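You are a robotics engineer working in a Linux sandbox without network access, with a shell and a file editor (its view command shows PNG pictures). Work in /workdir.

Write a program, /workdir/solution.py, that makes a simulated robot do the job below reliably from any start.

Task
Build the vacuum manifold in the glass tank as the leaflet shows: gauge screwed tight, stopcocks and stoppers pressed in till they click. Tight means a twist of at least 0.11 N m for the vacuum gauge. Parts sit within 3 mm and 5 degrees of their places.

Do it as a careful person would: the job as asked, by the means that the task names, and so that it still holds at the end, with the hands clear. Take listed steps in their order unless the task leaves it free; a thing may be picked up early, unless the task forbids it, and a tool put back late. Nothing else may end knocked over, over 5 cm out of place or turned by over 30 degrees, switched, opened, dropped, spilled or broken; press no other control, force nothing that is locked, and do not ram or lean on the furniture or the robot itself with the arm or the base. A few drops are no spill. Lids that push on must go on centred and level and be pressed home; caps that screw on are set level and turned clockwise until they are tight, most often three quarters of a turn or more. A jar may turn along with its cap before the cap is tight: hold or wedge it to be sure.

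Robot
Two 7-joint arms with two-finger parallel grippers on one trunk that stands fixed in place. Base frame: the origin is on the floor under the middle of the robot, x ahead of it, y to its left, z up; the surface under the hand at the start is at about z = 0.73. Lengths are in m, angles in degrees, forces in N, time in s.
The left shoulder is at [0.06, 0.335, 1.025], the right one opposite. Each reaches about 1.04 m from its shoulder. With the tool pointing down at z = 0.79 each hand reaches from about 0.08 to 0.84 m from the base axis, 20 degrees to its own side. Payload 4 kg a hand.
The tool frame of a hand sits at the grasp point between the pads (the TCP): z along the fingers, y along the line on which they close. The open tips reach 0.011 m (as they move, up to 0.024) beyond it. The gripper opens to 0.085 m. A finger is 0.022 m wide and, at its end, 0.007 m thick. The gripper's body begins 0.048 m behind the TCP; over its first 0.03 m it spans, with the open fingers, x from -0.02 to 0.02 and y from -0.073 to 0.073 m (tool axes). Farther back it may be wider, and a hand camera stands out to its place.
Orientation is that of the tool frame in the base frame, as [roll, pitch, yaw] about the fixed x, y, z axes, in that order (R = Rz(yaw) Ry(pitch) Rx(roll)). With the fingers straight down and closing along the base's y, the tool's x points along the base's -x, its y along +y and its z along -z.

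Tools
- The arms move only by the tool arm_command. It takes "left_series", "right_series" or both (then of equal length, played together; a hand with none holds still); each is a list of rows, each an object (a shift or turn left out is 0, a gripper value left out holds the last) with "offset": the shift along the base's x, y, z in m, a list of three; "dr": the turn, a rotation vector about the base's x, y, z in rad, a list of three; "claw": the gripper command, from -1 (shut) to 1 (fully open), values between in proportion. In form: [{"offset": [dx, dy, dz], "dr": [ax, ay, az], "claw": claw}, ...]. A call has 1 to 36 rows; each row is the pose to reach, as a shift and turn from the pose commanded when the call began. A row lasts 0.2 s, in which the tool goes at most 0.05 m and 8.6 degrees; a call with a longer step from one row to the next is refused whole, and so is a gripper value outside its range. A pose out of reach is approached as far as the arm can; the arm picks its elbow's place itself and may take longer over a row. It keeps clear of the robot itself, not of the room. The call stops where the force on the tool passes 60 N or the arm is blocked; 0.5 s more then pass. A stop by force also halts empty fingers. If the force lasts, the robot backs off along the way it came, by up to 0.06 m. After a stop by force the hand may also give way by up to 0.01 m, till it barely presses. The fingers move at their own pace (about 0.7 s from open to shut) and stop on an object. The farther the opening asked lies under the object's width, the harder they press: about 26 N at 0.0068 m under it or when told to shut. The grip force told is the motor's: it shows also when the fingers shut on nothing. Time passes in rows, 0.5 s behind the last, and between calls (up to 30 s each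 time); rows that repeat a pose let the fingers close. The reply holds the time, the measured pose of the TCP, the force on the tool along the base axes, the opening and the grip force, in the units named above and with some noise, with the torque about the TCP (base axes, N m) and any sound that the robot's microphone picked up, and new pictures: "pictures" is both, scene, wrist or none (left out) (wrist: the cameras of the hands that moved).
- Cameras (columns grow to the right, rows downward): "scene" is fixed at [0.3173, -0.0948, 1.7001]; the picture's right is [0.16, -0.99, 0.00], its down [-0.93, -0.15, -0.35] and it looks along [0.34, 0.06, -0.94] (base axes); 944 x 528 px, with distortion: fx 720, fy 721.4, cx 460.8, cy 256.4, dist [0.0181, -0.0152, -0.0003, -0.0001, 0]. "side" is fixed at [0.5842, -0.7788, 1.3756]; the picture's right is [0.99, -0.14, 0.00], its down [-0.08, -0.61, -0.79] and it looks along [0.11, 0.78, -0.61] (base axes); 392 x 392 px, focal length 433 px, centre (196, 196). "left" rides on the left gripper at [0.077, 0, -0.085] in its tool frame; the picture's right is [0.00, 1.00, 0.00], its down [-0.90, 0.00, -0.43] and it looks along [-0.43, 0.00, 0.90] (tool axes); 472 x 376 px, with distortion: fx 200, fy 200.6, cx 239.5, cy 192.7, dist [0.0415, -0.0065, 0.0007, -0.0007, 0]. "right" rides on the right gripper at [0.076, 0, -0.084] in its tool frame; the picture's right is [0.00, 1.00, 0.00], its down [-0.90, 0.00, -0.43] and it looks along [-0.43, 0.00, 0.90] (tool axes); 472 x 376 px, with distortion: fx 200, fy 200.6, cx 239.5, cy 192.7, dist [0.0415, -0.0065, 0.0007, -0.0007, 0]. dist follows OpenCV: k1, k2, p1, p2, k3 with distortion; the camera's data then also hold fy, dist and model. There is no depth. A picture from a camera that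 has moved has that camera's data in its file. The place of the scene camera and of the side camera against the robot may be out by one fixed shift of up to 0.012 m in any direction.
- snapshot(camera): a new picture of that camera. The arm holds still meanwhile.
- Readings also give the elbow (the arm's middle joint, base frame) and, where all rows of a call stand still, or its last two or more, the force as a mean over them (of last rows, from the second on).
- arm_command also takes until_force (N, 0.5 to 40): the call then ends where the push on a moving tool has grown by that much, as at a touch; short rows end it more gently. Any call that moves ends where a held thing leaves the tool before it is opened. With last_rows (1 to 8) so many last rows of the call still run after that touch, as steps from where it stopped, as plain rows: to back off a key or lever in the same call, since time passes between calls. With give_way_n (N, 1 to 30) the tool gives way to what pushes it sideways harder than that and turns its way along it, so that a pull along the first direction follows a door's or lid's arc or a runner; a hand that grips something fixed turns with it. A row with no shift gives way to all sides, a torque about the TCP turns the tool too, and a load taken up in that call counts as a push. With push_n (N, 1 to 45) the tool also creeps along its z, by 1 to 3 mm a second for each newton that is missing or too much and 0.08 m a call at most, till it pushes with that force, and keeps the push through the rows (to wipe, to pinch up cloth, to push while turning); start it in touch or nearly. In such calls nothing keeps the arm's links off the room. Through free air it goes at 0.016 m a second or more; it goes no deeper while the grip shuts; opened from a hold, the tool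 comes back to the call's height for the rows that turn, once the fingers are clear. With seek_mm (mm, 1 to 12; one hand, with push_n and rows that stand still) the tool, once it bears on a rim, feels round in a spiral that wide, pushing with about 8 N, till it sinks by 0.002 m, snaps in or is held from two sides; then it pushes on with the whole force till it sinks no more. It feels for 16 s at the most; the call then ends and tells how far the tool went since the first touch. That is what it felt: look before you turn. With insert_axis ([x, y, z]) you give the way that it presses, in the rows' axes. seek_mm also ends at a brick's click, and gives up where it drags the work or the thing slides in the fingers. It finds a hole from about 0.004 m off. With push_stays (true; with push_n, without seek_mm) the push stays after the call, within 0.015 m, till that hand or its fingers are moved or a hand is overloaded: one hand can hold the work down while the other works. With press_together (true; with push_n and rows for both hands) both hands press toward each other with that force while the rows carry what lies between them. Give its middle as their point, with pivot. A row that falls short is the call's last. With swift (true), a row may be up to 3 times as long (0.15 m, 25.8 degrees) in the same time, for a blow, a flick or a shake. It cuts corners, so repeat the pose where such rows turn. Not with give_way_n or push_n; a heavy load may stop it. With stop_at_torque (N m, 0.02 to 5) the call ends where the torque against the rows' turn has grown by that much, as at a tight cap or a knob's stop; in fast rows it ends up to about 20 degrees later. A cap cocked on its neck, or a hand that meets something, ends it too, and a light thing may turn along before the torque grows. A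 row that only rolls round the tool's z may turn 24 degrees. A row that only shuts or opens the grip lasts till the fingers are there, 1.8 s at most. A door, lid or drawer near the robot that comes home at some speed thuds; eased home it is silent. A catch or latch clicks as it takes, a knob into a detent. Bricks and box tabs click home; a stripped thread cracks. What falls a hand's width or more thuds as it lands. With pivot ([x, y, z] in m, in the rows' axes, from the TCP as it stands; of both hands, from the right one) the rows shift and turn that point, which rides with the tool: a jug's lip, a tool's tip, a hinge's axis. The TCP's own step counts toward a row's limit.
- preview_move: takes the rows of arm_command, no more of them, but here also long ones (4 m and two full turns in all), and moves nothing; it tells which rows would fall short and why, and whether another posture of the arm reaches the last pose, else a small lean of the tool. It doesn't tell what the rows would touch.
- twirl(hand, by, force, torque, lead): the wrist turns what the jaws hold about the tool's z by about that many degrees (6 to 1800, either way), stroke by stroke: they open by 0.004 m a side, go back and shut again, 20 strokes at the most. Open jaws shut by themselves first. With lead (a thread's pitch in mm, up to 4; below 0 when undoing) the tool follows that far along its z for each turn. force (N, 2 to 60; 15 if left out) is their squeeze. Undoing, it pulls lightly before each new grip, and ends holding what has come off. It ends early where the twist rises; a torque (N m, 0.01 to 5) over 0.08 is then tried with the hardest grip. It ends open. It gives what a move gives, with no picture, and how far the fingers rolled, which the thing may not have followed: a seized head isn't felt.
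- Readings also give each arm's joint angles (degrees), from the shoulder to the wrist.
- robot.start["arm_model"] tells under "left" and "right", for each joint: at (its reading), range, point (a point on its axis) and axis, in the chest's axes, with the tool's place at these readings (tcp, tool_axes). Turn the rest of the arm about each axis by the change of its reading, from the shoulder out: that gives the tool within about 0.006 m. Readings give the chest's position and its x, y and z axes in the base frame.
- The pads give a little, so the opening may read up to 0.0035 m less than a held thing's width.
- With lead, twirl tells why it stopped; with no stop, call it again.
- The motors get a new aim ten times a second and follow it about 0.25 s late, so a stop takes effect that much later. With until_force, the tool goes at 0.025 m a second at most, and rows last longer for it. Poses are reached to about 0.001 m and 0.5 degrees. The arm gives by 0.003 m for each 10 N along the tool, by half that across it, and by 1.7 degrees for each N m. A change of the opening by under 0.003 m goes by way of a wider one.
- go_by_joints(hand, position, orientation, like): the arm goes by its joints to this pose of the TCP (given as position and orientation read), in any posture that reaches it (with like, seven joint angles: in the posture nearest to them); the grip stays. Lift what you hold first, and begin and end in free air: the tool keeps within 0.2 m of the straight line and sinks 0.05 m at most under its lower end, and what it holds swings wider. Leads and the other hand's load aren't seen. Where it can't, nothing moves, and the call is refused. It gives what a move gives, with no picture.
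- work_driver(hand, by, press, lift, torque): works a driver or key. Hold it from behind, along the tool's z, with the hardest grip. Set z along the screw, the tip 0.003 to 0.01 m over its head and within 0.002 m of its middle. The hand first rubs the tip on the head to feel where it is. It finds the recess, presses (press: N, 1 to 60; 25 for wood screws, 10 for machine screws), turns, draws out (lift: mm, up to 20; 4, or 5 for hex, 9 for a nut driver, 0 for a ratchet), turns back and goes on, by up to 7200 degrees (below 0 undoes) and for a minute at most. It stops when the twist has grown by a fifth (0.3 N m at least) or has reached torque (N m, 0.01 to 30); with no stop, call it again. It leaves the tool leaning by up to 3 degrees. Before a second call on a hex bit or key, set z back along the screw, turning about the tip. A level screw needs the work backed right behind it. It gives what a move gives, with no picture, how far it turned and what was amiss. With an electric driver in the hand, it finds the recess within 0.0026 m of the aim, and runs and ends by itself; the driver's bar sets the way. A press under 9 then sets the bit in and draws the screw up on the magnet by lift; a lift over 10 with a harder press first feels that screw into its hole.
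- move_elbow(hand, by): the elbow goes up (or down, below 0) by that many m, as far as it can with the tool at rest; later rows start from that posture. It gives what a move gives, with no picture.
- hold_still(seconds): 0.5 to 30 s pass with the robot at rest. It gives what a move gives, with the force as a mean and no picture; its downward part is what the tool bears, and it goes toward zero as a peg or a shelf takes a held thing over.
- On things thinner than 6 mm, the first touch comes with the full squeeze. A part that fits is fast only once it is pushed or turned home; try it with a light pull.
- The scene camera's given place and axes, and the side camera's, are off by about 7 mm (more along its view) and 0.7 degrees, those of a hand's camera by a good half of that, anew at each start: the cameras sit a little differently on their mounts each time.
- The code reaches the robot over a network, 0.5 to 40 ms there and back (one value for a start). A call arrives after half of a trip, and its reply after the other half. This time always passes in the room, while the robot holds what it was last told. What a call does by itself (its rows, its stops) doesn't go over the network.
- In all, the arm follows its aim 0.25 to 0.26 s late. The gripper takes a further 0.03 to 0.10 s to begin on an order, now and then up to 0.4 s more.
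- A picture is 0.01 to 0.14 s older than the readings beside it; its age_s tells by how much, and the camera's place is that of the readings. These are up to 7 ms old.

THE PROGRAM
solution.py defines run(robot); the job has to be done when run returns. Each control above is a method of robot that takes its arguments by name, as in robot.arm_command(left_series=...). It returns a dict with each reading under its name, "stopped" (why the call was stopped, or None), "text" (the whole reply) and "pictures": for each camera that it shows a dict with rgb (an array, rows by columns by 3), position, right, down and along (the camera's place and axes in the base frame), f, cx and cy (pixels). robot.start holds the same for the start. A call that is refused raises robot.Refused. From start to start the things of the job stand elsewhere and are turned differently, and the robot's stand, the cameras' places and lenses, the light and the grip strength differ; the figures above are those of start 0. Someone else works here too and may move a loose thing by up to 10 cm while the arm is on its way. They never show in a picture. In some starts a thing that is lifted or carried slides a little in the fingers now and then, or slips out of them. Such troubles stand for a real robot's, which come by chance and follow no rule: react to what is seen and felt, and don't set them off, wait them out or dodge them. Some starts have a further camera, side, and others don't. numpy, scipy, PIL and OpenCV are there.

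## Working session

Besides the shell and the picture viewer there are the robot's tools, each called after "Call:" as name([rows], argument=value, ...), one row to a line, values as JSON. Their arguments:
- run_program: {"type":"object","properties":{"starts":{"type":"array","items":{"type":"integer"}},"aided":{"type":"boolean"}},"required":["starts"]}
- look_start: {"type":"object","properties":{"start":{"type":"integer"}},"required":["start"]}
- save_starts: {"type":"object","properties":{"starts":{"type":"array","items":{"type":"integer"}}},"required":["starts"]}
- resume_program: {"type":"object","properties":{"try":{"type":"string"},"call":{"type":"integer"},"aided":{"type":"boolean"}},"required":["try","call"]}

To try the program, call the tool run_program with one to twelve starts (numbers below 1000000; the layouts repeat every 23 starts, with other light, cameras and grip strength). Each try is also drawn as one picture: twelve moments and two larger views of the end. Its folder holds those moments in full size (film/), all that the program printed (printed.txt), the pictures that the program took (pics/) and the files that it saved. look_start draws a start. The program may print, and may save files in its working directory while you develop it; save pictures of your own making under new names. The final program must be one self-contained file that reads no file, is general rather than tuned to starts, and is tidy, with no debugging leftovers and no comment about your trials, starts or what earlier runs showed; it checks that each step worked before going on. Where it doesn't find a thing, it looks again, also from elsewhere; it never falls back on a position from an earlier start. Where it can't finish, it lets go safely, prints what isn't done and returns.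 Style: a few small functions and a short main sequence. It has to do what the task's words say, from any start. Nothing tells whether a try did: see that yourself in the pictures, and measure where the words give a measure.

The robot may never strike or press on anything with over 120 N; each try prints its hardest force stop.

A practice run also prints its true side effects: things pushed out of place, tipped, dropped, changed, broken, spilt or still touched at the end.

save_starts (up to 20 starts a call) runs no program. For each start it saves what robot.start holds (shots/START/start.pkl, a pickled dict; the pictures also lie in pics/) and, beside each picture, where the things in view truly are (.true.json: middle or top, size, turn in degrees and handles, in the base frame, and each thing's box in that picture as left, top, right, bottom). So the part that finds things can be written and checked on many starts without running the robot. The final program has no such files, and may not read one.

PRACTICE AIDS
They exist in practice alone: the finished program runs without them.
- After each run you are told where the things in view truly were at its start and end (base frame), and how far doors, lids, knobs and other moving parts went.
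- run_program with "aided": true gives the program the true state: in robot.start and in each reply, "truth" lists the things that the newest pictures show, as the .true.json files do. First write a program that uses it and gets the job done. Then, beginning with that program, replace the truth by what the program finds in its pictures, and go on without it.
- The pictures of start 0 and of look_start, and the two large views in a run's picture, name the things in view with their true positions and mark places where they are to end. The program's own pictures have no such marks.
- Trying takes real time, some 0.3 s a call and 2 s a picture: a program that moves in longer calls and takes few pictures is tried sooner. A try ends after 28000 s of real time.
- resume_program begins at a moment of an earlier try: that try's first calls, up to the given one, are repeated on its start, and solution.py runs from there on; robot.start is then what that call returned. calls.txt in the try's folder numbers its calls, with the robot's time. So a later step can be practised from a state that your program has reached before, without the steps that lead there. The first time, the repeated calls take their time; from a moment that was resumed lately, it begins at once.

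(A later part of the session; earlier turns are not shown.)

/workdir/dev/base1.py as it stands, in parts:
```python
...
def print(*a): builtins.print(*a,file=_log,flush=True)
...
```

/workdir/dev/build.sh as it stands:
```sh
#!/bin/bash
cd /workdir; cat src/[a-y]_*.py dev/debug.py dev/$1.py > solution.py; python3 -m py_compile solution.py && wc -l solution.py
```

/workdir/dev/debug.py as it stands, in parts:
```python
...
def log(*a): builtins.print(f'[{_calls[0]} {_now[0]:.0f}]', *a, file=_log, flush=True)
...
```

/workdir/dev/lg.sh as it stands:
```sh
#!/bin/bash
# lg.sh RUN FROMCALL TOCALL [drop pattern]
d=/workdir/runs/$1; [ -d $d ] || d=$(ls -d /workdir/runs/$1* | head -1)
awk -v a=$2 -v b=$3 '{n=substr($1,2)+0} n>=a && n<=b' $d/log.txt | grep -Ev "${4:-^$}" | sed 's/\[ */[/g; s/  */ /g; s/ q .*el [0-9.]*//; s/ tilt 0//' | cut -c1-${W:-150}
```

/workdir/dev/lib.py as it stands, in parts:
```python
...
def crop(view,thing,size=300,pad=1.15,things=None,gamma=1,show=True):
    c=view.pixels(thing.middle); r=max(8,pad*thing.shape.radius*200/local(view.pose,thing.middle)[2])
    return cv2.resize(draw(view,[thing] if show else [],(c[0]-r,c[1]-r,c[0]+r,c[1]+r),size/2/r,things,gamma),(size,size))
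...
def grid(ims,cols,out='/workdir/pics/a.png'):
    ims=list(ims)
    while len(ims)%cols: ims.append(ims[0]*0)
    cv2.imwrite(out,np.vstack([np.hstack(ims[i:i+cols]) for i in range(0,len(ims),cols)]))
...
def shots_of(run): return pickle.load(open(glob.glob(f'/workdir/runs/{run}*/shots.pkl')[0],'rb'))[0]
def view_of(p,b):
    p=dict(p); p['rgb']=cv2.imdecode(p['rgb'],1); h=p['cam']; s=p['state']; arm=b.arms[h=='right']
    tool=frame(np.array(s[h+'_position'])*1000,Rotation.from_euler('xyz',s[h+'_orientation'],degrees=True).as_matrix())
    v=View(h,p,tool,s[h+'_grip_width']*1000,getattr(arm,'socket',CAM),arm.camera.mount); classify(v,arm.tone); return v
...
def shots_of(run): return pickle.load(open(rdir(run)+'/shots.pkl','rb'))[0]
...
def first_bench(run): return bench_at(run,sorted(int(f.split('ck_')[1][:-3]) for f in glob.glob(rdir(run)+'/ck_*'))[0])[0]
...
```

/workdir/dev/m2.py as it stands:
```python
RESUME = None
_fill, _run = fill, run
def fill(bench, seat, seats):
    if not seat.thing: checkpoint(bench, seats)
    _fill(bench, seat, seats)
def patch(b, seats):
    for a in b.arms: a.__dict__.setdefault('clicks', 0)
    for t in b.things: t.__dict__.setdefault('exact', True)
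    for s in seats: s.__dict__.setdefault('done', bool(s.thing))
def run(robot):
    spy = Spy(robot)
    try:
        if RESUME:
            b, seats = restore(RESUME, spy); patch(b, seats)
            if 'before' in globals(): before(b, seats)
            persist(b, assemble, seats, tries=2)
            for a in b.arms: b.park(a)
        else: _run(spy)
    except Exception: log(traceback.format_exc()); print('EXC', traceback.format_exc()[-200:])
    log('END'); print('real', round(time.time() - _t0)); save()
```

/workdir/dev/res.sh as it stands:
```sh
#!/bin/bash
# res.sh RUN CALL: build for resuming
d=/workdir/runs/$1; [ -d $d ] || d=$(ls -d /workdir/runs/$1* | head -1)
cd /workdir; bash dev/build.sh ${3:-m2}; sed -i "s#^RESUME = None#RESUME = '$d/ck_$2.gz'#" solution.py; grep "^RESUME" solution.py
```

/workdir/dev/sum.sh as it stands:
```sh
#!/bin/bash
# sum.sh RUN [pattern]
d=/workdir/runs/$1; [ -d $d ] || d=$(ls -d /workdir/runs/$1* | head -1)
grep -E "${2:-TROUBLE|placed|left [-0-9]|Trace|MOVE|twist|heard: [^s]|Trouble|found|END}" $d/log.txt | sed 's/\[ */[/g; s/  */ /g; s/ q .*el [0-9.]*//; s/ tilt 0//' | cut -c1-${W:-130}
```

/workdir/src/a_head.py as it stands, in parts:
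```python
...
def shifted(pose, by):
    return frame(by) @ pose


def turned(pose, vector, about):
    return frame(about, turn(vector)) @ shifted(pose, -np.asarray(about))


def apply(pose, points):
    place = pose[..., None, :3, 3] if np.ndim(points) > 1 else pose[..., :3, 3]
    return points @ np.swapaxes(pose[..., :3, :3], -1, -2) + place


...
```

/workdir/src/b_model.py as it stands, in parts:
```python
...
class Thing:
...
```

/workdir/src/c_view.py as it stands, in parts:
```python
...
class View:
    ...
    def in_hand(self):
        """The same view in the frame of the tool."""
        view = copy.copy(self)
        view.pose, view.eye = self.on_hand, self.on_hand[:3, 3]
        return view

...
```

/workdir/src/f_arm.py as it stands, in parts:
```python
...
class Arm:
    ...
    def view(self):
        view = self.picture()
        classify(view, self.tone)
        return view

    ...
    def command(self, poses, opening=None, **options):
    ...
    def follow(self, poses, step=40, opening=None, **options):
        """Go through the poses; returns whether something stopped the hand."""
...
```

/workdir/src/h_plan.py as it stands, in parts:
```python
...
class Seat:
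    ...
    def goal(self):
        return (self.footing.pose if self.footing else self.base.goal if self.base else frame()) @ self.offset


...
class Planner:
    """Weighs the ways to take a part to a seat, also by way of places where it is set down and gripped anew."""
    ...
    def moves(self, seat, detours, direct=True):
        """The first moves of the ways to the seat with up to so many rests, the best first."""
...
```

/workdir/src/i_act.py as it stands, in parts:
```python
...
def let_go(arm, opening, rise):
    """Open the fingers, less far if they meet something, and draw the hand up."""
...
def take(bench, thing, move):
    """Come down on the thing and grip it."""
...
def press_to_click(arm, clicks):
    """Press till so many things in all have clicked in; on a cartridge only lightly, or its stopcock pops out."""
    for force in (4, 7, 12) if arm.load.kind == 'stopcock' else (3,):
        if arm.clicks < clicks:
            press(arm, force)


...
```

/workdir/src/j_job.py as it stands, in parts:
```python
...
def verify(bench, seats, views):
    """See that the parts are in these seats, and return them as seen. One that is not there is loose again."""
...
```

```bash
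cd /workdir; W=150 bash dev/sum.sh 035_start4 "TROUBLE|MOVE|left [-0-9]|sounded|Trace|heard: [^s]|found (gauge|tank|cover)" | head -60; echo; grep -B6 -A3 REFUSED runs/035_start5/log.txt | cut -c1-200
```

```text
[59 90] found cover [569.9 -144.8 739. ] 0 0.95 None T[0.1 -0.2 0. ] dyaw -0.0
[59 90] found tank [702.6 84.4 778. ] 0 0.87 None T[0.4 -0.4 0. ] dyaw -0.2
[59 90] found gauge [639.9 -141. 745.7] 67 0.63 None T[0.1 -0. 0.3] tilt 65
[66 129] found gauge [639.5 -141.2 745.6] 65 0.69 [-0.2 -0.3 -1. ] T[0.5 0.2 0.4] tilt 65
[68 155] MOVE stopper [793.7 176.8 739.3] 0 left 10.9 lean 8 open 28.8 39.8 to (None, array([501.4, 228.4, 730. ]), 0)
[83 179] left 0.1 off [0.4 0.2] 0
[88 188] MOVE stopcock [795.6 -2.2 746.5] 0 rightPINCH14 7.9 lean 24 open 36 36 to (None, array([650.3, -278.5, 730. ]), 0)
[106 216] left 0.4 off [0.6 0.1] 0
[111 230] MOVE rack [558.4 297. 769.8] 0 left 2.1 lean 8 open 36 36 to seat
[128 264] left 0.1 off [0.6 -0.3] 0
[132 266] MOVE tube [711.9 246.1 771. ] 0 left 6.5 lean 0 open 38 21 to seat
[152 300] left 0.9 off [0.2 0.9] 0
[155 302] MOVE tube [717.5 281.6 771. ] 0 left 9.8 lean 16 open 38 21 to seat
[174 330] left -0.1 off [0.4 -0.5] 0
[177 332] MOVE tube [723.2 317.1 771. ] 0 left 3.0 lean 0 open 38 38 to seat
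[196 359] left -0.3 off [0.5 -0.5] 0
[199 361] MOVE tube [728.6 352.6 771. ] 0 left 4.4 lean 8 open 38 38 to seat
[220 392] left 0.4 off [0.9 -1. ] 0
[223 395] MOVE gasket [558.2 93.5 735.5] 0 left 5.5 lean 0 open 82 82 to seat
[237 425] left -1.4 off [0.6 -0.5] 0
[241 428] MOVE cover [569.9 -144.8 739. ] 0 left 6.5 lean 0 open 82 82 to seat
[260 463] left -0.6 off [0.8 -0.4] 0
[265 471] MOVE gauge [639.5 -141.2 745.6] 65 right 5.5 lean 55 open 59.7 59.7 to seat
[279 493] sounded 0.0
[285 501] left 2.5 off [-0.6 0.4] 0
[308 546] TROUBLE the gauge is not in its seat
[379 639] l arm 4 p [606.8 324.6 862.3] w 84.7 F [3.5, -10.7, 5.2] Mz -0.42 heard: thud
[431 714] TROUBLE no gauge was found
[539 862] TROUBLE no gauge was found
[650 1058] TROUBLE no gauge was found
[764 1233] TROUBLE no gauge was found
[879 1407] found gauge [421.9 -345.5 745.5] 63 0.4 None T?
[880 1407] MOVE gauge [421.9 -345.5 745.5] 63 right 5.8 lean 45 open 59.7 59.7 to seat
[882 1422] TROUBLE the gauge was not where it had been
[882 1422] TROUBLE the gauge was not where it had been
[1006 1618] TROUBLE no gauge was found
[1119 1797] TROUBLE no gauge was found
[1229 1983] TROUBLE no gauge was found
[1332 2143] TROUBLE no gauge was found
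[1450 2321] TROUBLE no gauge was found
[1558 2491] TROUBLE no gauge was found
[1558 2491] TROUBLE no gauge was found

[509 873]    r arm 29 p [ 657.4 -173.2  877.8] w 14.4 F [0.1, 0.6, 0.1] Mz -0.01 q [175 -73  95  61  86 104  57] el 1.15 right hand out of reach, approached as far as the arm can: row 1 (row 1: joint 
[510 874]    r arm 29 p [ 658.3 -171.9  877.8] w 14.4 F [-0.3, 0.7, -0.6] Mz 0.03 q [175 -73  95  60  86 104  57] el 1.15 right hand out of reach, approached as far as the arm can: row 1 (row 1: joint
[511 875]    r arm 29 p [ 657.9 -170.5  878.3] w 14.4 F [0.1, 0.6, -0.1] Mz 0.01 q [175 -73  95  61  86 103  57] el 1.15 right hand out of reach, approached as far as the arm can: row 1 (row 1: joint 
[512 876]    r arm 35 until_force=2.5 p [ 659.1 -169.6  877.4] w 14.4 F [0.4, -0.3, 0.5] Mz 0.0 q [175 -73  94  62  87 103  57] el 1.15 right hand out of reach, approached as far as the arm can: row 4
[513 877]    r arm 35 until_force=2.5 p [ 659.4 -168.7  877.6] w 14.4 F [0.0, -0.5, -0.6] Mz 0.01 q [175 -73  94  62  86 103  58] el 1.15 right hand out of reach, approached as far as the arm can: row
[514 878]    r arm 36 until_force=2.5 p [ 659.3 -167.5  877.5] w 14.4 F [-0.2, -0.8, -0.1] Mz 0.02 q [175 -73  94  62  87 103  58] el 1.15 right hand out of reach, approached as far as the arm can: ro
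[514 878] REFUSED arm_command the rows must be a list of 1 to 36 entries
[515 879]    r arm 7 p [ 658.2 -165.2  877.7] w 14.4 F [0.2, 0.0, 0.0] Mz 0.03 right hand out of reach, approached as far as the arm can: row 1 (row 1: joint 1 at its end (1 is at the shoulder); short
[516 885]    r arm 33 until_force=3 p [ 657.3 -167.6  772.9] w 14.4 F [-0.7, 1.1, 1.2] Mz -0.01 q [174 -81  99  67  91  95  53] el 1.09 stopped in row 28 (right hand): the force on the tool change
[517 886]    r arm 1 p [ 657.2 -167.5  772.8] w 29.5 F [0.4, 0.5, 0.1] Mz -0.02
```

View /workdir/runs/035_start4/film.png

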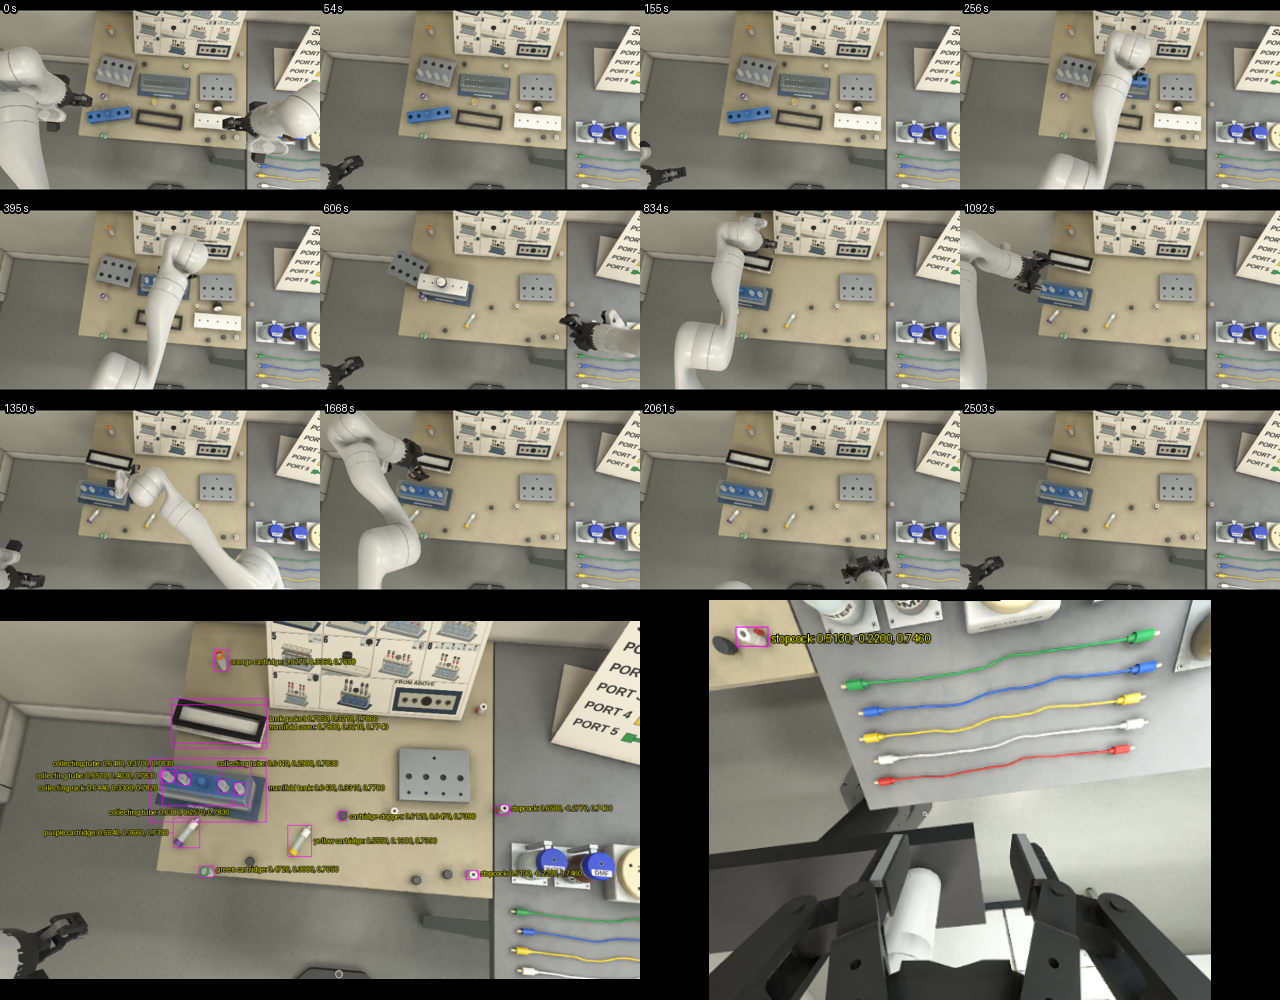

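```bash
cd /workdir; awk -v a=265 -v b=312 '{n=substr($1,2)+0} n>=a && n<=b' runs/035_start4/log.txt | sed 's/\[ */[/g; s/  */ /g' | cut -c1-260
```

```text
[265 471] MOVE gauge [639.5 -141.2 745.6] 65 right 5.5 lean 55 open 59.7 59.7 to seat
[266 474] r arm 13 p [625.7 -141.9 863.1] w 59.8 F [0.0, 0.6, -0.4] Mz -0.01 q [23 41 7 81 -3 47 -11] el 1.34
[267 474] snap 58 right
[267 474] seen * gauge 0.83 was 0.69 [0. 0.6 0.1] 0.5 T[0.5 -0.2 0.3] tilt 65
[268 476] r arm 4 p [625.4 -141.7 806. ] w 59.8 F [0.3, -0.7, -1.3] Mz 0.02
[269 476] snap 59 right
[269 476] seen * gauge 0.8 was 0.69 [0.8 -0.5 0.3] -0.6 T[-0. 0.2 0.7] tilt 65
[270 477] r arm 3 p [623.4 -142.7 793.6] w 59.8 F [0.1, 1.0, 0.4] Mz -0.02
[271 478] r arm 2 p [624.4 -142.9 793.2] w 59.8 F [0.6, 0.0, 0.0] Mz 0.0
[272 480] r arm 9 until_force=4 p [624.5 -142.5 763.4] w 59.8 F [0.3, 0.2, 0.6] Mz -0.03 q [24 49 7 88 -3 31 -11] el 1.3
[273 482] r arm 1 p [624.3 -142.5 763.3] w 37.3 F [-0.8, -0.5, -0.4] Mz 0.0
[274 483] r arm 3 p [624.1 -142.7 783.8] w 37.3 F [0.3, 0.8, -0.7] Mz -0.02
[275 487] r arm 18 p [703. 71.5 916.1] w 37.3 F [0.4, -0.2, 0.0] Mz 0.03 q [10 61 -5 53 -56 63 -77] el 1.23
[276 487] snap 60 right
[276 487] hold gauge 0.75 change [-0.3 0. 0. ] [0. -0.2 0. ] was T[-0.2 -0.1 0.4] tilt 3 is T[-0.2 -0.2 0.2] tilt 3
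[276 487] seen * cover 0.86 was 0.95 [0.6 -0.8 0. ] -0.1 T[0.2 0.2 0. ] tilt 0 dyaw -0.2
[277 489] r arm 3 until_force=7 p [703.6 73.2 891.2] w 37.3 F [0.3, 0.1, -0.4] Mz -0.01
[278 490] r arm 3 until_force=7 p [712.5 72.2 892. ] w 37.3 F [0.6, -0.2, -0.9] Mz -0.02
[279 493] r arm 13 until_force=2.5 p [713.8 72.5 884.9] w 37.3 F [0.4, -0.3, 1.3] Mz -0.02 q [11 65 -5 49 -56 62 -77] el 1.2 stopped in row 12 (right hand): the force on the tool change
[279 493] sounded 0.0
[280 494] r arm 2 p [713.7 72.3 889. ] w 37.3 F [0.9, 0.0, 0.1] Mz -0.01
[280 494] aim gauge [703.8 82.8 836. ] 0
[281 495] r arm 3 until_force=7 p [704. 72.9 887.5] w 37.3 F [0.7, -0.4, -0.7] Mz -0.04
[282 496] r arm 2 p [704. 72.3 888.7] w 37.3 F [0.3, -0.5, -1.5] Mz -0.02
[283 498] r arm 9 until_force=2.5 p [703.2 71.8 881.5] w 37.3 F [-0.3, -0.5, -0.8] Mz -0.02 q [10 64 -6 53 -56 61 -74] el 1.21
[283 498] dab 0 [0.3 -0.6 -3.9] [0.3 0.1 0.4]
[284 500] r arm 7 until_force=2.5 p [703. 72.7 879.9] w 37.3 F [0.7, 1.6, 0.5] Mz -0.02 stopped in row 5 (right hand): the force on the tool changed
[285 501] r arm 6 push_n=4 give_way_n=1 p [703.1 72.7 879.9] w 37.3 F [-0.2, 1.3, 3.8] Mz 0.0
[285 501] left 2.5 off [-0.6 0.4] 0
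[286 503] r arm 1 p [703. 72.7 879.8] w 60.4 F [-0.6, -0.5, 0.9] Mz 0.02
[287 505] r arm 5 p [703.1 72.6 921.8] w 60.4 F [-0.5, -0.6, -0.2] Mz 0.0
[288 505] snap 61 right
[290 513] r arm 35 p [668. 64.7 940.3] w 60.4 F [0.3, 0.1, -1.0] Mz 0.03 q [51 44 10 78 45 34 65] el 1.33
[291 513] snap 62 right
[293 517] r arm 17 p [330.3 -459.5 1011.1] w 60.4 F [0.4, 0.0, 0.1] Mz -0.02 q [-5 1 21 112 0 66 82] el 1.44
[294 520] l arm 14 p [717.5 172.6 886.6] w 82.8 F [0.3, 0.8, -0.2] Mz 0.03 q [-9 63 -10 48 -36 76 117] el 1.22
[295 520] snap 63 left
[297 525] l arm 20 p [680.2 123.1 935.6] w 82.8 F [-0.9, -0.2, 0.4] Mz 0.04 q [3 53 11 60 -55 79 -26] el 1.27
[298 525] snap 64 left
[300 531] l arm 28 p [666.3 91. 936.4] w 82.8 F [0.1, 0.2, 0.3] Mz -0.03 q [58 40 36 95 29 21 74] el 1.34
[301 531] snap 65 left
[303 539] l arm 34 p [675.8 103.1 936. ] w 82.8 F [-0.8, -0.5, 0.0] Mz -0.01 q [14 38 15 93 -74 45 -52] el 1.35
[304 539] snap 66 left
[306 542] l arm 14 p [327.5 461.1 1011.6] w 82.8 F [-0.4, -0.3, -0.6] Mz 0.02 q [5 0 32 113 0 66 -17] el 1.44
[307 546] r arm 17 p [692.9 39.6 926.3] w 60.4 F [0.2, -0.3, 0.2] Mz -0.03 q [16 67 13 31 -57 87 -38] el 1.19
[308 546] snap 67 right
[308 546] placed gauge 0.34 True [0.6 -1.5 0. ] [0. 0. 0.] T[-1.4 1.7 3. ] tilt 0
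[308 546] TROUBLE the gauge is not in its seat
[310 550] r arm 8 p [670.2 16.9 870. ] w 60.4 F [0.7, -0.2, -0.1] Mz 0.02
[311 550] snap 68 right
```

```bash
cd /workdir; W=150 bash dev/sum.sh 035_start5 "TROUBLE|MOVE|sounded|Trace|heard: [^s]" | head -40; n=$(grep -m1 "out of reach, app" runs/035_start5/log.txt | cut -d' ' -f1 | tr -d '['); awk -v a=$((n-14)) -v b=$((n+2)) '{n=substr($1,2)+0} n>=a && n<=b' runs/035_start5/log.txt | sed 's/\[ */[/g; s/  */ /g' | cut -c1-300
```

```text
[73 138] MOVE stopper [797. 46.8 739.3] 0 left 19.7 lean 25 open 39.8 39.8 to (None, array([503.4, -111.8, 730. ]), 0)
[95 180] MOVE yellow [796.3 360.4 737.8] 91 leftPINCH62 7.0 lean 95 open 73 84 to (None, array([629.7, 162.8, 740.3]), 91)
[127 244] MOVE rack [562.8 247.8 769.8] 0 left 2.5 lean 8 open 36 36 to seat
[154 298] MOVE tube [723. 284.1 771. ] 0 left 6.9 lean 0 open 38 21 to seat
[175 331] MOVE tube [722.8 248.3 771. ] 0 left 12.6 lean 35 open 38 21 to seat
[179 346] TROUBLE the tube was not where it had been
[238 443] MOVE tube [722.4 248.2 771. ] 0 left 12.6 lean 35 open 38 21 to seat
[240 447] TROUBLE the tube was not where it had been
[253 460] MOVE tube [722.6 247.9 771. ] 0 left 12.6 lean 35 open 38 21 to seat
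[275 504] MOVE tube [722.4 211.9 771. ] 0 left 4.5 lean 8 open 38 38 to seat
[301 536] MOVE tube [722. 176. 771.] 0 left 4.8 lean 8 open 38 38 to seat
[322 562] MOVE gasket [553.8 25.6 735.5] 0 left 8.5 lean 0 open 82 82 to seat
[350 601] MOVE cover [584.2 -182.5 739. ] 0 left 4.8 lean 8 open 82 82 to seat
[360 614] TROUBLE the cover slipped out of the fingers
[360 614] TROUBLE the cover slipped out of the fingers
[378 641] MOVE cover [559.7 -177. 739. ] 0 right 7.8 lean 8 open 82 82 to seat
[404 693] MOVE gauge [605.3 -16.6 750. ] 0 left 2.0 lean 8 open 59.7 59.7 to seat
[418 713] sounded 0.4
[493 854] MOVE stopcock [641.2 -287.4 746.5] 0 right 5.1 lean 25 open 36.5 36.5 to seat
[125 244] l arm 34 p [638.7 251.4 865.7] w 84.4 F [-0.2, 0.2, 0.3] Mz 0.01 q [2 54 32 80 -70 82 -67] el 1.27
[126 244] snap 37 left
[126 244] CHECKPOINT 126
[127 244] MOVE rack [562.8 247.8 769.8] 0 left 2.5 lean 8 open 36 36 to seat
[128 252] l arm 19 p [565.6 248.6 849.5] w 36.3 F [-0.3, 0.2, -0.1] Mz 0.0 q [25 46 28 80 -20 67 21] el 1.32
[129 252] snap 38 left
[129 252] seen * rack 0.73 was 0.75 [-0. 0.1 0. ] 0.0 T[0.2 0. 0.2] tilt 0 dyaw -0.3
[130 254] l arm 3 p [563.6 248.2 837.6] w 36.3 F [0.2, 0.6, 0.0] Mz 0.0
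[131 255] l arm 2 p [565.4 247.2 836.4] w 36.3 F [-0.4, 0.3, -0.7] Mz 0.0
[132 256] l arm 6 until_force=4 p [564. 247.4 818.6] w 36.3 F [-0.8, 0.1, 0.1] Mz 0.01
[133 258] l arm 1 p [564.1 247.3 818.7] w 14.2 F [-0.3, 0.0, 0.1] Mz 0.02
[134 259] l arm 3 p [564.3 246.4 838.5] w 14.2 F [0.1, -0.9, -0.4] Mz 0.01
[135 264] l arm 24 p [703.8 87.5 945.1] w 14.2 F [-0.1, 0.8, -0.5] Mz 0.0 q [19 52 -7 42 9 77 154] el 1.28
[136 264] snap 39 left
[136 264] hold rack 0.17 slid 0.27 3.5 change [-1.4 -0. 0.3] [-0. -1.2 -0. ] was T[0.7 0.4 -2.2] tilt 3 dyaw -3.2 is T[0. 0.4 -2.1] tilt 3 dyaw -3.2
[136 264] seen * tank 0.8 was 0.79 [0. -0. 0.] -0.2 T[-0. -0.4 0. ] tilt 0 dyaw 0.2
[137 269] l arm 7 until_force=7 p [703.4 27.6 920.6] w 14.2 F [0.2, -0.4, -0.3] Mz -0.04
[137 269] aim rack [705. 27.4 742. ] 0
[138 270] l arm 3 until_force=7 p [709. 25.5 922.9] w 14.2 F [-0.7, 0.8, 0.0] Mz 0.0 left hand out of reach, approached as far as the arm can: row 2 (row 2: the arm is stretched; short by 0.004 m and 2.0 degrees)
[139 271] l arm 2 p [708.2 26.5 921.1] w 14.2 F [0.6, -0.1, -0.9] Mz 0.0 left hand out of reach, approached as far as the arm can: row 2 (row 2: joint 4 at its end (1 is at the shoulder); short by 0.003 m and 1.0 degrees)
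[140 272] l arm 2 p [708. 26.7 921.6] w 14.2 F [-0.6, 0.4, -0.2] Mz -0.02 left hand out of reach, approached as far as the arm can: row 1 (row 1: joint 4 at its end (1 is at the shoulder); short by 0.005 m and 1.0 degrees)
```

```bash
cd /workdir; awk -v a=484 -v b=508 '{n=substr($1,2)+0} n>=a && n<=b' runs/035_start5/log.txt | sed 's/\[ */[/g; s/  */ /g' | cut -c1-330; grep -h " r .*q \[" runs/035_start5/log.txt | sed 's/\[ */[/g; s/  */ /g; s/ w .* q / q /' | awk '{n=substr($1,2)+0} n>340 && n<500' | cut -c1-120
```

```text
[484 840] l arm 2 p [702.7 24.5 885.6] w 54.7 F [-0.7, 0.2, 0.5] Mz 0.0
[485 842] l arm 1 p [702.7 24.8 886.2] w 37.9 F [-0.1, 0.3, 0.0] Mz 0.01
[486 843] l arm 3 push_n=5 p [703. 24.9 886.1] w 37.9 F [-0.8, 1.1, 5.0] Mz 0.19
[486 843] twist 0.18
[487 844] l arm 3 push_n=5 p [702.9 25.1 886.1] w 37.9 F [-2.0, 1.2, 4.5] Mz 0.18
[487 844] twist 0.16
[488 845] l arm 3 push_n=5 p [702.8 25.1 886. ] w 37.9 F [-0.3, -0.2, 4.3] Mz 0.53
[488 845] twist 0.52
[489 846] l arm 1 p [702.6 25.2 885.8] w 53.6 F [0.0, 0.2, 0.3] Mz 0.02
[490 848] l arm 5 p [703. 26.1 922. ] w 53.6 F [-0.4, -0.1, -0.7] Mz 0.03
[490 848] CHECKPOINT 490
[491 854] l arm 16 p [329.2 457.5 1010.4] w 53.6 F [1.0, 0.0, 0.2] Mz -0.02 q [1 0 28 112 0 66 -18] el 1.44
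[492 854] preview right hand would fall short: row 18, 19, 20, 21, 22, 23 (row 18: joint 6 at its end (1 is at the shoulder); short by 0.008 m and 0.0 degrees; another posture of the arm reaches the last pose)
[493 854] MOVE stopcock [641.2 -287.4 746.5] 0 right 5.1 lean 25 open 36.5 36.5 to seat
[494 858] r arm 17 p [643.6 -282.2 841.5] w 35.8 F [-0.3, -0.1, -0.4] Mz 0.0 q [172 -68 120 59 69 98 33] el 1.18
[495 858] snap 99 right
[495 858] seen * stopcock 0.87 was 0.79 [0.3 0.4 0. ] 0.9 T?
[496 860] r arm 4 p [642.5 -279.5 804.9] w 35.8 F [0.7, 0.2, -0.5] Mz 0.01
[497 860] snap 100 right
[497 860] seen * stopcock 0.91 was 0.79 [-0.2 -0.1 0. ] -0.0 T?
[498 862] r arm 3 p [642.6 -278.4 790.8] w 35.8 F [0.0, -0.1, 0.5] Mz -0.01
[499 862] r arm 2 p [643.9 -280.4 792.5] w 35.8 F [0.6, -0.4, -0.6] Mz -0.03
[500 863] r arm 2 p [642.4 -279.2 791.4] w 35.8 F [-0.2, -0.2, 0.7] Mz -0.03
[501 865] r arm 6 until_force=4 p [642.6 -279.8 772. ] w 35.8 F [0.5, -0.4, -1.1] Mz 0.01
[502 867] r arm 1 p [642.6 -279.7 772. ] w 14.4 F [0.5, 0.8, 0.2] Mz -0.04
[503 868] r arm 3 p [642.6 -279.7 792.7] w 14.4 F [-0.7, 0.0, -0.2] Mz -0.03
[504 870] r arm 19 p [655.8 -186.6 877.2] w 14.4 F [-0.1, 0.8, -0.2] Mz -0.01 q [175 -76 90 58 90 109 54] el 1.13 right hand out of reach, approached as far as the arm can: row 7 (row 7: joint 1 at its end (1 is at the shoulder); short by 0.025 m and 8.0 degrees)
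[505 870] snap 101 right
[505 870] hold stopcock 0.72 change [-0. -0. -0.1] [-0. 0.2 -0. ] was T? is T?
[505 870] seen * cover nan was 0.81 [0. 0. 0.] 0.0 T[-0.6 -0.1 0. ] tilt 0 dyaw 0.1
[506 871] r arm 21 until_force=7 p [656.4 -181.3 878.7] w 14.4 F [0.9, 0.2, 0.7] Mz -0.01 q [175 -75 91 59 89 107 55] el 1.13 right hand out of reach, approached as far as the arm can: row 1 (row 1: joint 1 at its end (1 is at the shoulder); short by 0.008 m and 2.0 degrees)
[506 871] aim stopcock [706.6 100.1 835. ] 0
[507 872] r arm 19 until_force=7 p [656.6 -175.1 877.7] w 14.4 F [0.4, -0.2, -0.2] Mz 0.02 q [175 -74 93 61 87 105 56] el 1.14 right hand out of reach, approached as far as the arm can: row 2 (row 2: joint 1 at its end (1 is at the shoulder); short by 0.01 m and 2.0 degrees)
[508 873] r arm 23 until_force=7 p [657.5 -173.9 877.6] w 14.4 F [0.4, 0.1, -0.3] Mz -0.03 q [175 -73 95 61 86 104 57] el 1.15 right hand out of reach, approached as far as the arm can: row 1 (row 1: joint 1 at its end (1 is at the shoulder); short by 0.023 m and 7.0 degrees)
[370 635] r arm 18 p [642.1 -120.7 871.3] q [5 55 12 69 -56 76 -76] el 1.26
[373 638] r arm 12 p [609.8 -45.7 894. ] q [26 39 11 84 -32 45 -26] el 1.35
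[379 647] r arm 12 p [557.1 -228. 838.9] q [26 41 33 93 -36 55 -69] el 1.34
[391 664] r arm 10 until_force=7 p [706.4 -26.1 864.4] q [29 66 31 30 -36 85 -102] el 1.19
[393 669] r arm 22 until_force=15 p [703.9 -26.4 856.6] q [22 78 56 1 -65 103 -113] el 1.11 right hand out of reach, app
[396 677] r arm 27 until_force=15 p [705.4 -25.2 853. ] q [33 70 57 31 -60 90 -97] el 1.16
[402 688] r arm 16 p [329. -459.1 1007.1] q [54 0 82 114 0 66 -16] el 1.44
[494 858] r arm 17 p [643.6 -282.2 841.5] q [172 -68 120 59 69 98 33] el 1.18
```

```bash
cd /workdir; W=170 bash dev/sum.sh 035_start0 "TROUBLE|MOVE|sounded|Trace|placed stopc|heard" | sed 's/ w [0-9.]* F/ F/; s/ stopped.*//' | sed -n '12,80p'
```

```text
[349 695] r arm 6 push_n=4 give_way_n=1 p [652.2 47.6 876.1] F [-0.9, -1.1, 3.0] Mz -0.02 heard: snap
[352 697] placed stopcock 0.85 True [-0.5 -0.4 0. ] [0. 0. -0.7] T?
[353 697] MOVE stopcock [466.5 -213.5 746.5] 0 right 6.4 lean 0 open 36.5 36.5 to seat
[369 726] r arm 6 push_n=4 give_way_n=1 p [649.4 15.7 884.3] F [0.0, 0.9, 3.3] Mz -0.05 heard: snap
[372 728] placed stopcock 0.86 True [-0.1 -0.5 0. ] [0. 0. -11.3] T[0.2 -0.1 0.5] dyaw 1.6
[380 737] r arm 1 p [649.1 15.4 882.5] F [0.9, 0.0, 0.6] Mz 0.0 heard: pop
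[382 738] placed stopcock 0.87 True [0. -0.5 0. ] [0. 0. -8.6] T[0. 0. -0.5] dyaw -0.1
[388 744] r arm 1 p [649.3 15.5 885.5] F [-1.3, 0.0, 0.1] Mz 0.05 heard: snap
[389 746] r arm 3 push_n=3 p [649.4 15.8 885.2] F [0.0, 0.4, 2.7] Mz 0.0 heard: pop
[390 747] r arm 4 until_force=2 p [649.2 16.4 885.3] F [-0.6, 0.7, 0.4] Mz -0.01 heard: snap
[393 750] placed stopcock 0.89 True [0. -0.5 0. ] [0. 0. -6.7] T[0.1 0.1 0.5] dyaw 1.0
[401 758] r arm 2 push_n=3 p [649.1 15.3 884.2] F [-0.3, 0.5, 1.9] Mz 0.01 heard: pop
[402 759] r arm 4 until_force=2 p [648.9 15.1 884.3] F [1.3, 1.1, 0.4] Mz 0.07 heard: snap
[405 762] placed stopcock 0.86 True [-0.1 -0.6 0. ] [0. 0. -6.3] T[0.2 0.2 0.5] dyaw 1.5
[414 771] r arm 1 p [650.3 15.3 884.6] F [-0.7, 0.4, 0.0] Mz 0.01 heard: pop
[415 772] r arm 2 push_n=3 p [649.8 15.4 884.7] F [-2.6, -0.6, 2.6] Mz 0.02 heard: snap
[418 774] placed stopcock 0.78 True [0.1 -0.6 0. ] [0. 0. -0.5] T[0.1 0.5 0.5] dyaw 0.8
[419 774] MOVE stopcock [736. -89.5 746.5] 0 right 7.8 lean 8 open 36.5 36.5 to seat
[423 781] TROUBLE the stopcock stands a little otherwise than planned for
[424 781] MOVE stopcock [736.5 -89.9 746.5] 0 right 9.3 lean 8 open 36.5 36.5 to seat
[442 809] r arm 6 push_n=4 give_way_n=1 p [637.9 -60.4 884.5] F [-0.6, -0.3, 3.7] Mz -0.04 heard: snap
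[445 811] placed stopcock 0.81 True [-0.1 0. 0. ] [0. 0. 7.2] T[0.2 0.4 0.5] dyaw -0.0
[451 818] r arm 2 push_n=3 p [637.9 -60.6 883.3] F [-0.4, -0.1, 2.5] Mz 0.0 heard: pop
[452 819] r arm 4 until_force=2 p [637.8 -60.8 883.4] F [0.6, -0.3, 1.4] Mz 0.01 heard: snap
[455 821] placed stopcock 0.77 True [-0.2 0. 0. ] [0. 0. 4.3] T[0.3 0.3 0.5] dyaw -0.1
[465 831] placed stopcock 0.76 True [-0.6 0.2 0. ] [0. 0. 4.6] T[0.8 0.1 0.5] dyaw -0.4
[475 841] placed stopcock 0.81 True [-0.1 0.3 0. ] [0. 0. 4.5] T[0.2 0. 0.5] dyaw -0.3
[485 850] placed stopcock 0.8 True [-0.2 0.1 0. ] [0. 0. 3.7] T[0.4 0.2 0.5] dyaw 0.5
[498 863] MOVE stopcock [904.2 -283.6 746.5] 0 right 17.3 lean 35 open 36.5 36.5 to ('parts stand', array([625.9, -190.3, 736.7]), 0)
[525 902] MOVE stopcock [625.9 -190.3 753.2] 0 right 3.2 lean 0 open 36.5 36.5 to seat
[543 932] r arm 7 until_force=2.5 p [630.6 -96.2 884.7] F [1.8, 0.2, -1.4] Mz 0.01 heard: snap
[546 935] placed stopcock 0.78 True [-0. -0.4 0. ] [0. 0. 3.4] T?
[556 944] placed stopcock 0.75 True [0.4 -0.3 0. ] [0. 0. 3.8] T?
[563 952] r arm 2 push_n=3 p [631.6 -95. 883.4] F [-0.2, -0.3, 2.9] Mz -0.02 heard: pop
[564 953] r arm 4 until_force=2 p [631.4 -95.5 883.6] F [0.0, 0.1, 0.2] Mz -0.06 heard: snap
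[567 955] placed stopcock 0.79 True [0.7 0.1 0. ] [0. 0. 4.4] T?
[579 967] placed stopcock 0.72 True [-0.1 -0.1 0. ] [0. 0. 3.4] T?
[590 977] placed stopcock 0.72 True [-0.1 0. 0. ] [0. 0. 4.2] T?
[600 990] MOVE orange [571.8 191.8 764.9] 0 left 0.8 lean 0 open 41.4 41.4 to seat
[622 1017] MOVE green [798.8 277.5 764.9] 0 left 3.0 lean 8 open 41.4 41.4 to seat
[650 1056] MOVE purple [742.9 -40.4 764.9] 0 right 2.7 lean 8 open 41.4 41.4 to seat
[680 1097] MOVE yellow [746.1 94.6 764.9] 0 left 4.4 lean 16 open 41.4 41.4 to seat
[705 1129] MOVE stopper [456. -31.7 739.3] 0 left 2.4 lean 0 open 39.8 39.8 to seat
[723 1158] l arm 6 until_force=2.5 p [653.9 47.7 954.6] F [0.8, -0.9, -0.1] Mz 0.0 heard: snap
[729 1167] MOVE stopper [466.6 -135.9 739.3] 0 right 4.6 lean 8 open 39.8 39.8 to seat
[745 1192] r arm 6 until_force=2.5 p [647.5 12.3 957.2] F [0.1, 1.2, 0.0] Mz -0.02 heard: snap
[749 1195] MOVE stopper [526. -123.7 739.3] 0 right 2.1 lean 0 open 39.8 39.8 to seat
[768 1221] r arm 6 until_force=2.5 p [636.6 -64.2 954.7] F [-0.7, 1.4, -0.4] Mz -0.04 heard: snap
[772 1224] MOVE stopper [791.4 -315.6 739.3] 0 right 4.4 lean 8 open 39.8 39.8 to seat
[787 1245] r arm 6 until_force=2.5 p [630.3 -98.9 956.3] F [-0.8, -0.6, 0.4] Mz 0.02 heard: snap
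```

```bash
cd /workdir; for r in "353 372" "419 445" "525 546"; do W=170 bash dev/lg.sh 035_start0 $r 'arm [0-9]+ (until_force=7 )?p'; echo; done
```

```text
[353 697] MOVE stopcock [466.5 -213.5 746.5] 0 right 6.4 lean 0 open 36.5 36.5 to seat
[355 704] snap 70 right
[355 704] seen * stopcock 0.88 was 0.85 [-0. 0.3 0. ] -0.7 T[0. -0.1 -0.5] dyaw 0.4
[357 706] snap 71 right
[357 706] seen * stopcock 0.96 was 0.85 [-0.1 -0. 0. ] 0.4 T[0.1 -0.1 -0.5] dyaw -0.0
[360 710] r arm 4 until_force=4 p [466.3 -213.6 779.2] w 36.2 F [0.1, 0.4, 0.3] Mz 0.01
[364 716] snap 72 right
[364 716] hold stopcock 0.57 change [0.2 -0. 0.1] [0. 0.2 -0. ] was T[-0.4 -0.6 -0.5] dyaw 0.4 is T[-0.4 -0.5 -0.5] tilt 0 dyaw 0.4
[364 716] seen * cover 0.96 was 0.85 [0.2 0.1 0. ] 0.0 T[-0.1 -0.1 0. ] dyaw 0.3
[365 719] aim stopcock [649.5 15.6 835. ] 1
[367 722] r arm 8 until_force=2.5 p [649.7 15.7 889.5] w 14.4 F [-1.8, 0.0, 0.4] Mz 0.0
[367 722] dab 0 [0.1 0.1 -3.9] [-0.1 0.2 0.3]
[368 724] r arm 7 until_force=2.5 p [650. 15.4 885.7] w 14.3 F [-1.7, 0.7, 0.9] Mz 0.0 stopped in row 6 (right hand): the force on the tool changed
[369 726] left -0.1 off [-0.1 -0. ] 2
[372 728] snap 73 right
[372 728] placed stopcock 0.86 True [-0.1 -0.5 0. ] [0. 0. -11.3] T[0.2 -0.1 0.5] dyaw 1.6

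[419 774] MOVE stopcock [736. -89.5 746.5] 0 right 7.8 lean 8 open 36.5 36.5 to seat
[421 778] snap 82 right
[421 778] seen * stopcock 0.78 was 0.82 [0.2 -0.4 0. ] 31.8 T[0.1 0.3 -0.5] dyaw 4.6
[423 781] snap 83 right
[423 781] seen * stopcock 0.8 was 0.82 [0.3 -0. 0. ] 5.0 T[-0.1 0.1 -0.5] dyaw -0.4
[423 781] TROUBLE the stopcock stands a little otherwise than planned for
[423 781] CHECKPOINT 423
[424 781] MOVE stopcock [736.5 -89.9 746.5] 0 right 9.3 lean 8 open 36.5 36.5 to seat
[426 784] snap 84 right
[426 784] seen * stopcock 0.88 was 0.82 [0. -0.1 0. ] 2.9 T[-0.1 0.1 -0.5] dyaw -3.2
[428 786] snap 85 right
[428 786] seen * stopcock 0.85 was 0.82 [-0. 0.2 0. ] -4.9 T[-0.1 0.1 -0.5] dyaw 1.7
[430 789] r arm 4 until_force=4 p [737. -94. 779.3] w 36.2 F [-0.3, -0.3, -0.2] Mz -0.03
[435 798] snap 86 right
[435 798] hold stopcock 0.71 change [0.1 -0. 0.1] [0. 0.1 0.2] was T[0.2 -0.5 -0.6] dyaw 6.6 is T[0.2 -0.6 -0.5] tilt 0 dyaw 6.8
[435 798] seen * cover 1.0 was 0.85 [-0.1 -0.2 0. ] 0.1 T[0.1 0.1 0. ] dyaw 0.2
[436 800] aim stopcock [636.5 -63.6 835. ] 2
[440 805] r arm 8 until_force=2.5 p [638.1 -59.9 889.3] w 14.0 F [-1.2, -0.5, -0.6] Mz 0.02
[440 805] dab 0 [-0.5 0.3 -4.2] [-0.2 -0.2 -0.2]
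[441 807] r arm 7 until_force=2.5 p [638. -60.5 885.5] w 14.0 F [-0.8, 0.0, 0.1] Mz 0.04 stopped in row 5 (right hand): the force on the tool changed
[442 809] left 0.0 off [0. 0.1] 3
[445 811] snap 87 right
[445 811] placed stopcock 0.81 True [-0.1 0. 0. ] [0. 0. 7.2] T[0.2 0.4 0.5] dyaw -0.0

[525 902] MOVE stopcock [625.9 -190.3 753.2] 0 right 3.2 lean 0 open 36.5 36.5 to seat
[527 908] snap 102 right
[527 908] seen * stopcock 0.86 was 0.85 [0.2 0.2 0. ] 5.6 T?
[529 910] snap 103 right
[529 910] seen * stopcock 0.69 was 0.85 [-0.1 0.1 0. ] -1.0 T?
[532 914] r arm 4 until_force=4 p [626. -189.7 786.4] w 36.5 F [-0.2, -0.3, -0.1] Mz 0.02
[536 922] snap 104 right
[536 922] hold stopcock 0.81 change [-0.2 -0. -0. ] [0. -0.3 -0.8] was T? is T?
[536 922] seen * cover 0.94 was 0.85 [-0.7 0.2 0. ] 0.0 T[0.8 -0.1 0. ] dyaw 0.2
[537 924] aim stopcock [630.6 -96. 835. ] 3
[542 930] r arm 9 until_force=2.5 p [630.4 -95.9 889.3] w 14.4 F [1.1, 1.0, -0.5] Mz -0.01
[542 930] dab 0 [-0.1 -0.3 -4.5] [-0.1 0.1 0.1]
[543 932] r arm 7 until_force=2.5 p [630.6 -96.2 884.7] w 13.7 F [1.8, 0.2, -1.4] Mz 0.01 heard: snap stopped in row 7 (right hand): the force on the tool changed
[543 932] left -0.1 off [-0.1 -0.1] 4
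[546 935] snap 105 right
[546 935] placed stopcock 0.78 True [-0. -0.4 0. ] [0. 0. 3.4] T?
```

```bash
cd /workdir/dev; sed -n 60,100p lib.py; cat > t60.py <<'EOF'
from lib import *
S=shots_of('035_start0')
for i in (71,72,73,85,86,87,103,104,105): print(i,S[i]['state'][S[i]['cam']+'_orientation'])
b=first_bench('035_start0'); ims=[]
for i in (72,86,104):
    p=S[i]; v=view_of(p,b).in_hand(); ims.append(crop(v,Thing(*p['held'][0]),300,1.3))
grid(ims,3)
EOF
python3 t60.py
```

```text
def tdiff(t): return ''
def shots_of(run): return pickle.load(open(glob.glob(f'/workdir/runs/{run}*/shots.pkl')[0],'rb'))[0]
def view_of(p,b):
    p=dict(p); p['rgb']=cv2.imdecode(p['rgb'],1); h=p['cam']; s=p['state']; arm=b.arms[h=='right']
    tool=frame(np.array(s[h+'_position'])*1000,Rotation.from_euler('xyz',s[h+'_orientation'],degrees=True).as_matrix())
    v=View(h,p,tool,s[h+'_grip_width']*1000,getattr(arm,'socket',CAM),arm.camera.mount); classify(v,arm.tone); return v
def rdir(run): return sorted(glob.glob(f'/workdir/runs/{run}*'),key=len)[0]
def shots_of(run): return pickle.load(open(rdir(run)+'/shots.pkl','rb'))[0]
def bench_at(run,call):
    class R: start=None
    return restore(f'{rdir(run)}/ck_{call}.gz',R)
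def first_bench(run): return bench_at(run,sorted(int(f.split('ck_')[1][:-3]) for f in glob.glob(rdir(run)+'/ck_*'))[0])[0]
def true_of(p,thing):
    same=[t for t in p['state'].get('truth',[]) if NAME.get(t['name'],t['name'].split()[0])==thing.kind]
    mid=apply(thing.pose,thing.shape.middle-Y*2.7*(thing.kind=='stopcock'))
    t=min(same,key=lambda t:norm(np.array(t['centre'])*1000-mid),default=None)
    return (np.array(t['centre'])*1000-mid,t) if t and norm(np.array(t['centre'])*1000-mid)<30 else (None,None)
def recal(run,n=21):
    """bench of an old run with the mounts worked out anew"""
    S=shots_of(run); b=first_bench(run); old=[a.camera.mount for a in b.arms]
    for a in b.arms: a.camera.mount=np.zeros(6); a.socket=CAM
    V=[view_of(p,b) for p in S[:n]]; calibrate(V[:12]); first={v.hand:v.mount for v in V[:12]}
    for v in V: v.remount(first[v.hand])
    for _ in range(2): refine(V,[t for t in b.loose() if t.score>0.5])
    for a in b.arms: a.camera=[v for v in V if v.hand==a.hand][0]
    return b,S,V,first
71 [179.9, 0.2, 25.8]
72 [179.7, 0.1, -84.4]
73 [-179.8, 0.2, -84.1]
85 [179.6, 8.2, -83.7]
86 [179.8, 8.1, 65.4]
87 [179.7, 8.1, 65.8]
103 [179.5, 0.1, -50.5]
104 [179.9, 0.1, 110.7]
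105 [180.0, -0.4, 110.1]
```

View /workdir/pics/a.png

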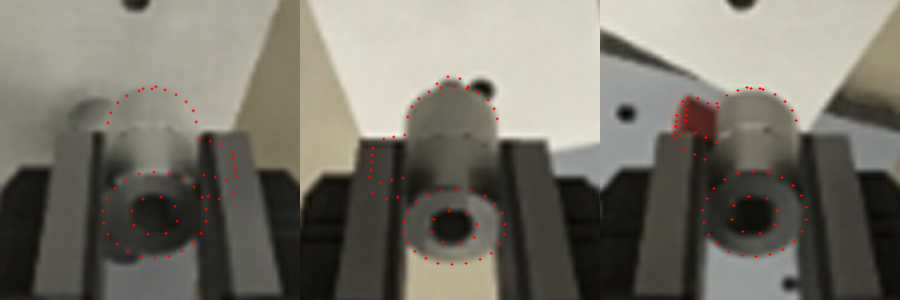

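```bash
cd /workdir; cat dev/m2.py > dev/e10.py; cat >> dev/e10.py <<'EOF'
def before(b, seats):
    seat = [s for s in seats if s.kind == 'stopcock'][1]; part = seat.thing
    sign = 1
    for mode, amount in [('rock', 1.5), ('rock', 3), ('side', 1), ('side', 2), ('pull', 1.5), ('rocky', 3), ('rock', 2), ('rock', 4), ('wig', 6)]:
        move = next(Planner(b, part).moves(seat, 0)); arm = move.arm
        clicks = arm.clicks
        take(b, part, move)
        base = arm.pose; foot = apply(part.pose, Z * 9)
        log('TRIAL', mode, amount, 'clicks', arm.clicks - clicks, 'tool y in cover', seat.goal[:3, :3].T @ base[:3, 1])
        for a in (amount, -amount, 0):
            pose = {'rock': turned(base, base[:3, 0] * a, foot), 'rocky': turned(base, base[:3, 1] * a, foot), 'side': shifted(base, base[:3, 1] * a), 'pull': shifted(base, Z * max(a, 0.4)), 'wig': turned(base, Z * a, foot)}[mode]
            arm.command([pose] * 3); log('  TQ', a, np.round(arm.torque * 100), arm.force, 'clicks', arm.clicks - clicks)
        arm.command([turned(arm.pose, Z * 6 * sign, foot)] * 3); log('  TQ twist', 6 * sign, np.round(arm.torque * 100), 'clicks', arm.clicks - clicks); sign = -sign
        if arm.clicks < clicks:
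            arm.follow([shifted(arm.pose, -Z * 2)], 1, until_force=2)
        press_to_click(arm, clicks)
        part.pose = seat.goal
        let_go(arm, move.release, 45)
        seen, = verify(b, [seat], [arm.view()]); part.pose = seen.pose; log('  TQ end clicks', arm.clicks - clicks)
    raise ValueError('done')
EOF
bash dev/res.sh 035_start0 419 e10; ls runs/035_start0 | head -40 | tr '\n' ' '; sed -n '418,421p' runs/035_start0/calls.txt | cut -c1-150; grep -n "CHECKPOINT 41" runs/035_start0/log.txt
```

```text
2027 solution.py
RESUME = '/workdir/runs/035_start0/ck_419.gz'
calls.txt ck_104.gz ck_123.gz ck_144.gz ck_169.gz ck_191.gz ck_212.gz ck_236.gz ck_330.gz ck_352.gz ck_418.gz ck_423.gz ck_497.gz ck_598.gz ck_621.gz ck_647.gz ck_677.gz ck_704.gz ck_726.gz ck_748.gz ck_771.gz ck_83.gz film film.png log.txt pics printed.txt shots.pkl solution.py 418 774.2 s snapshot
419 775.8 s preview_move
420 777.5 s arm_command
421 777.5 s snapshot
537:[418 774] CHECKPOINT 418
```

```bash
cd /workdir; bash dev/res.sh 035_start0 418 e10
```

```text
2027 solution.py
RESUME = '/workdir/runs/035_start0/ck_418.gz'
```

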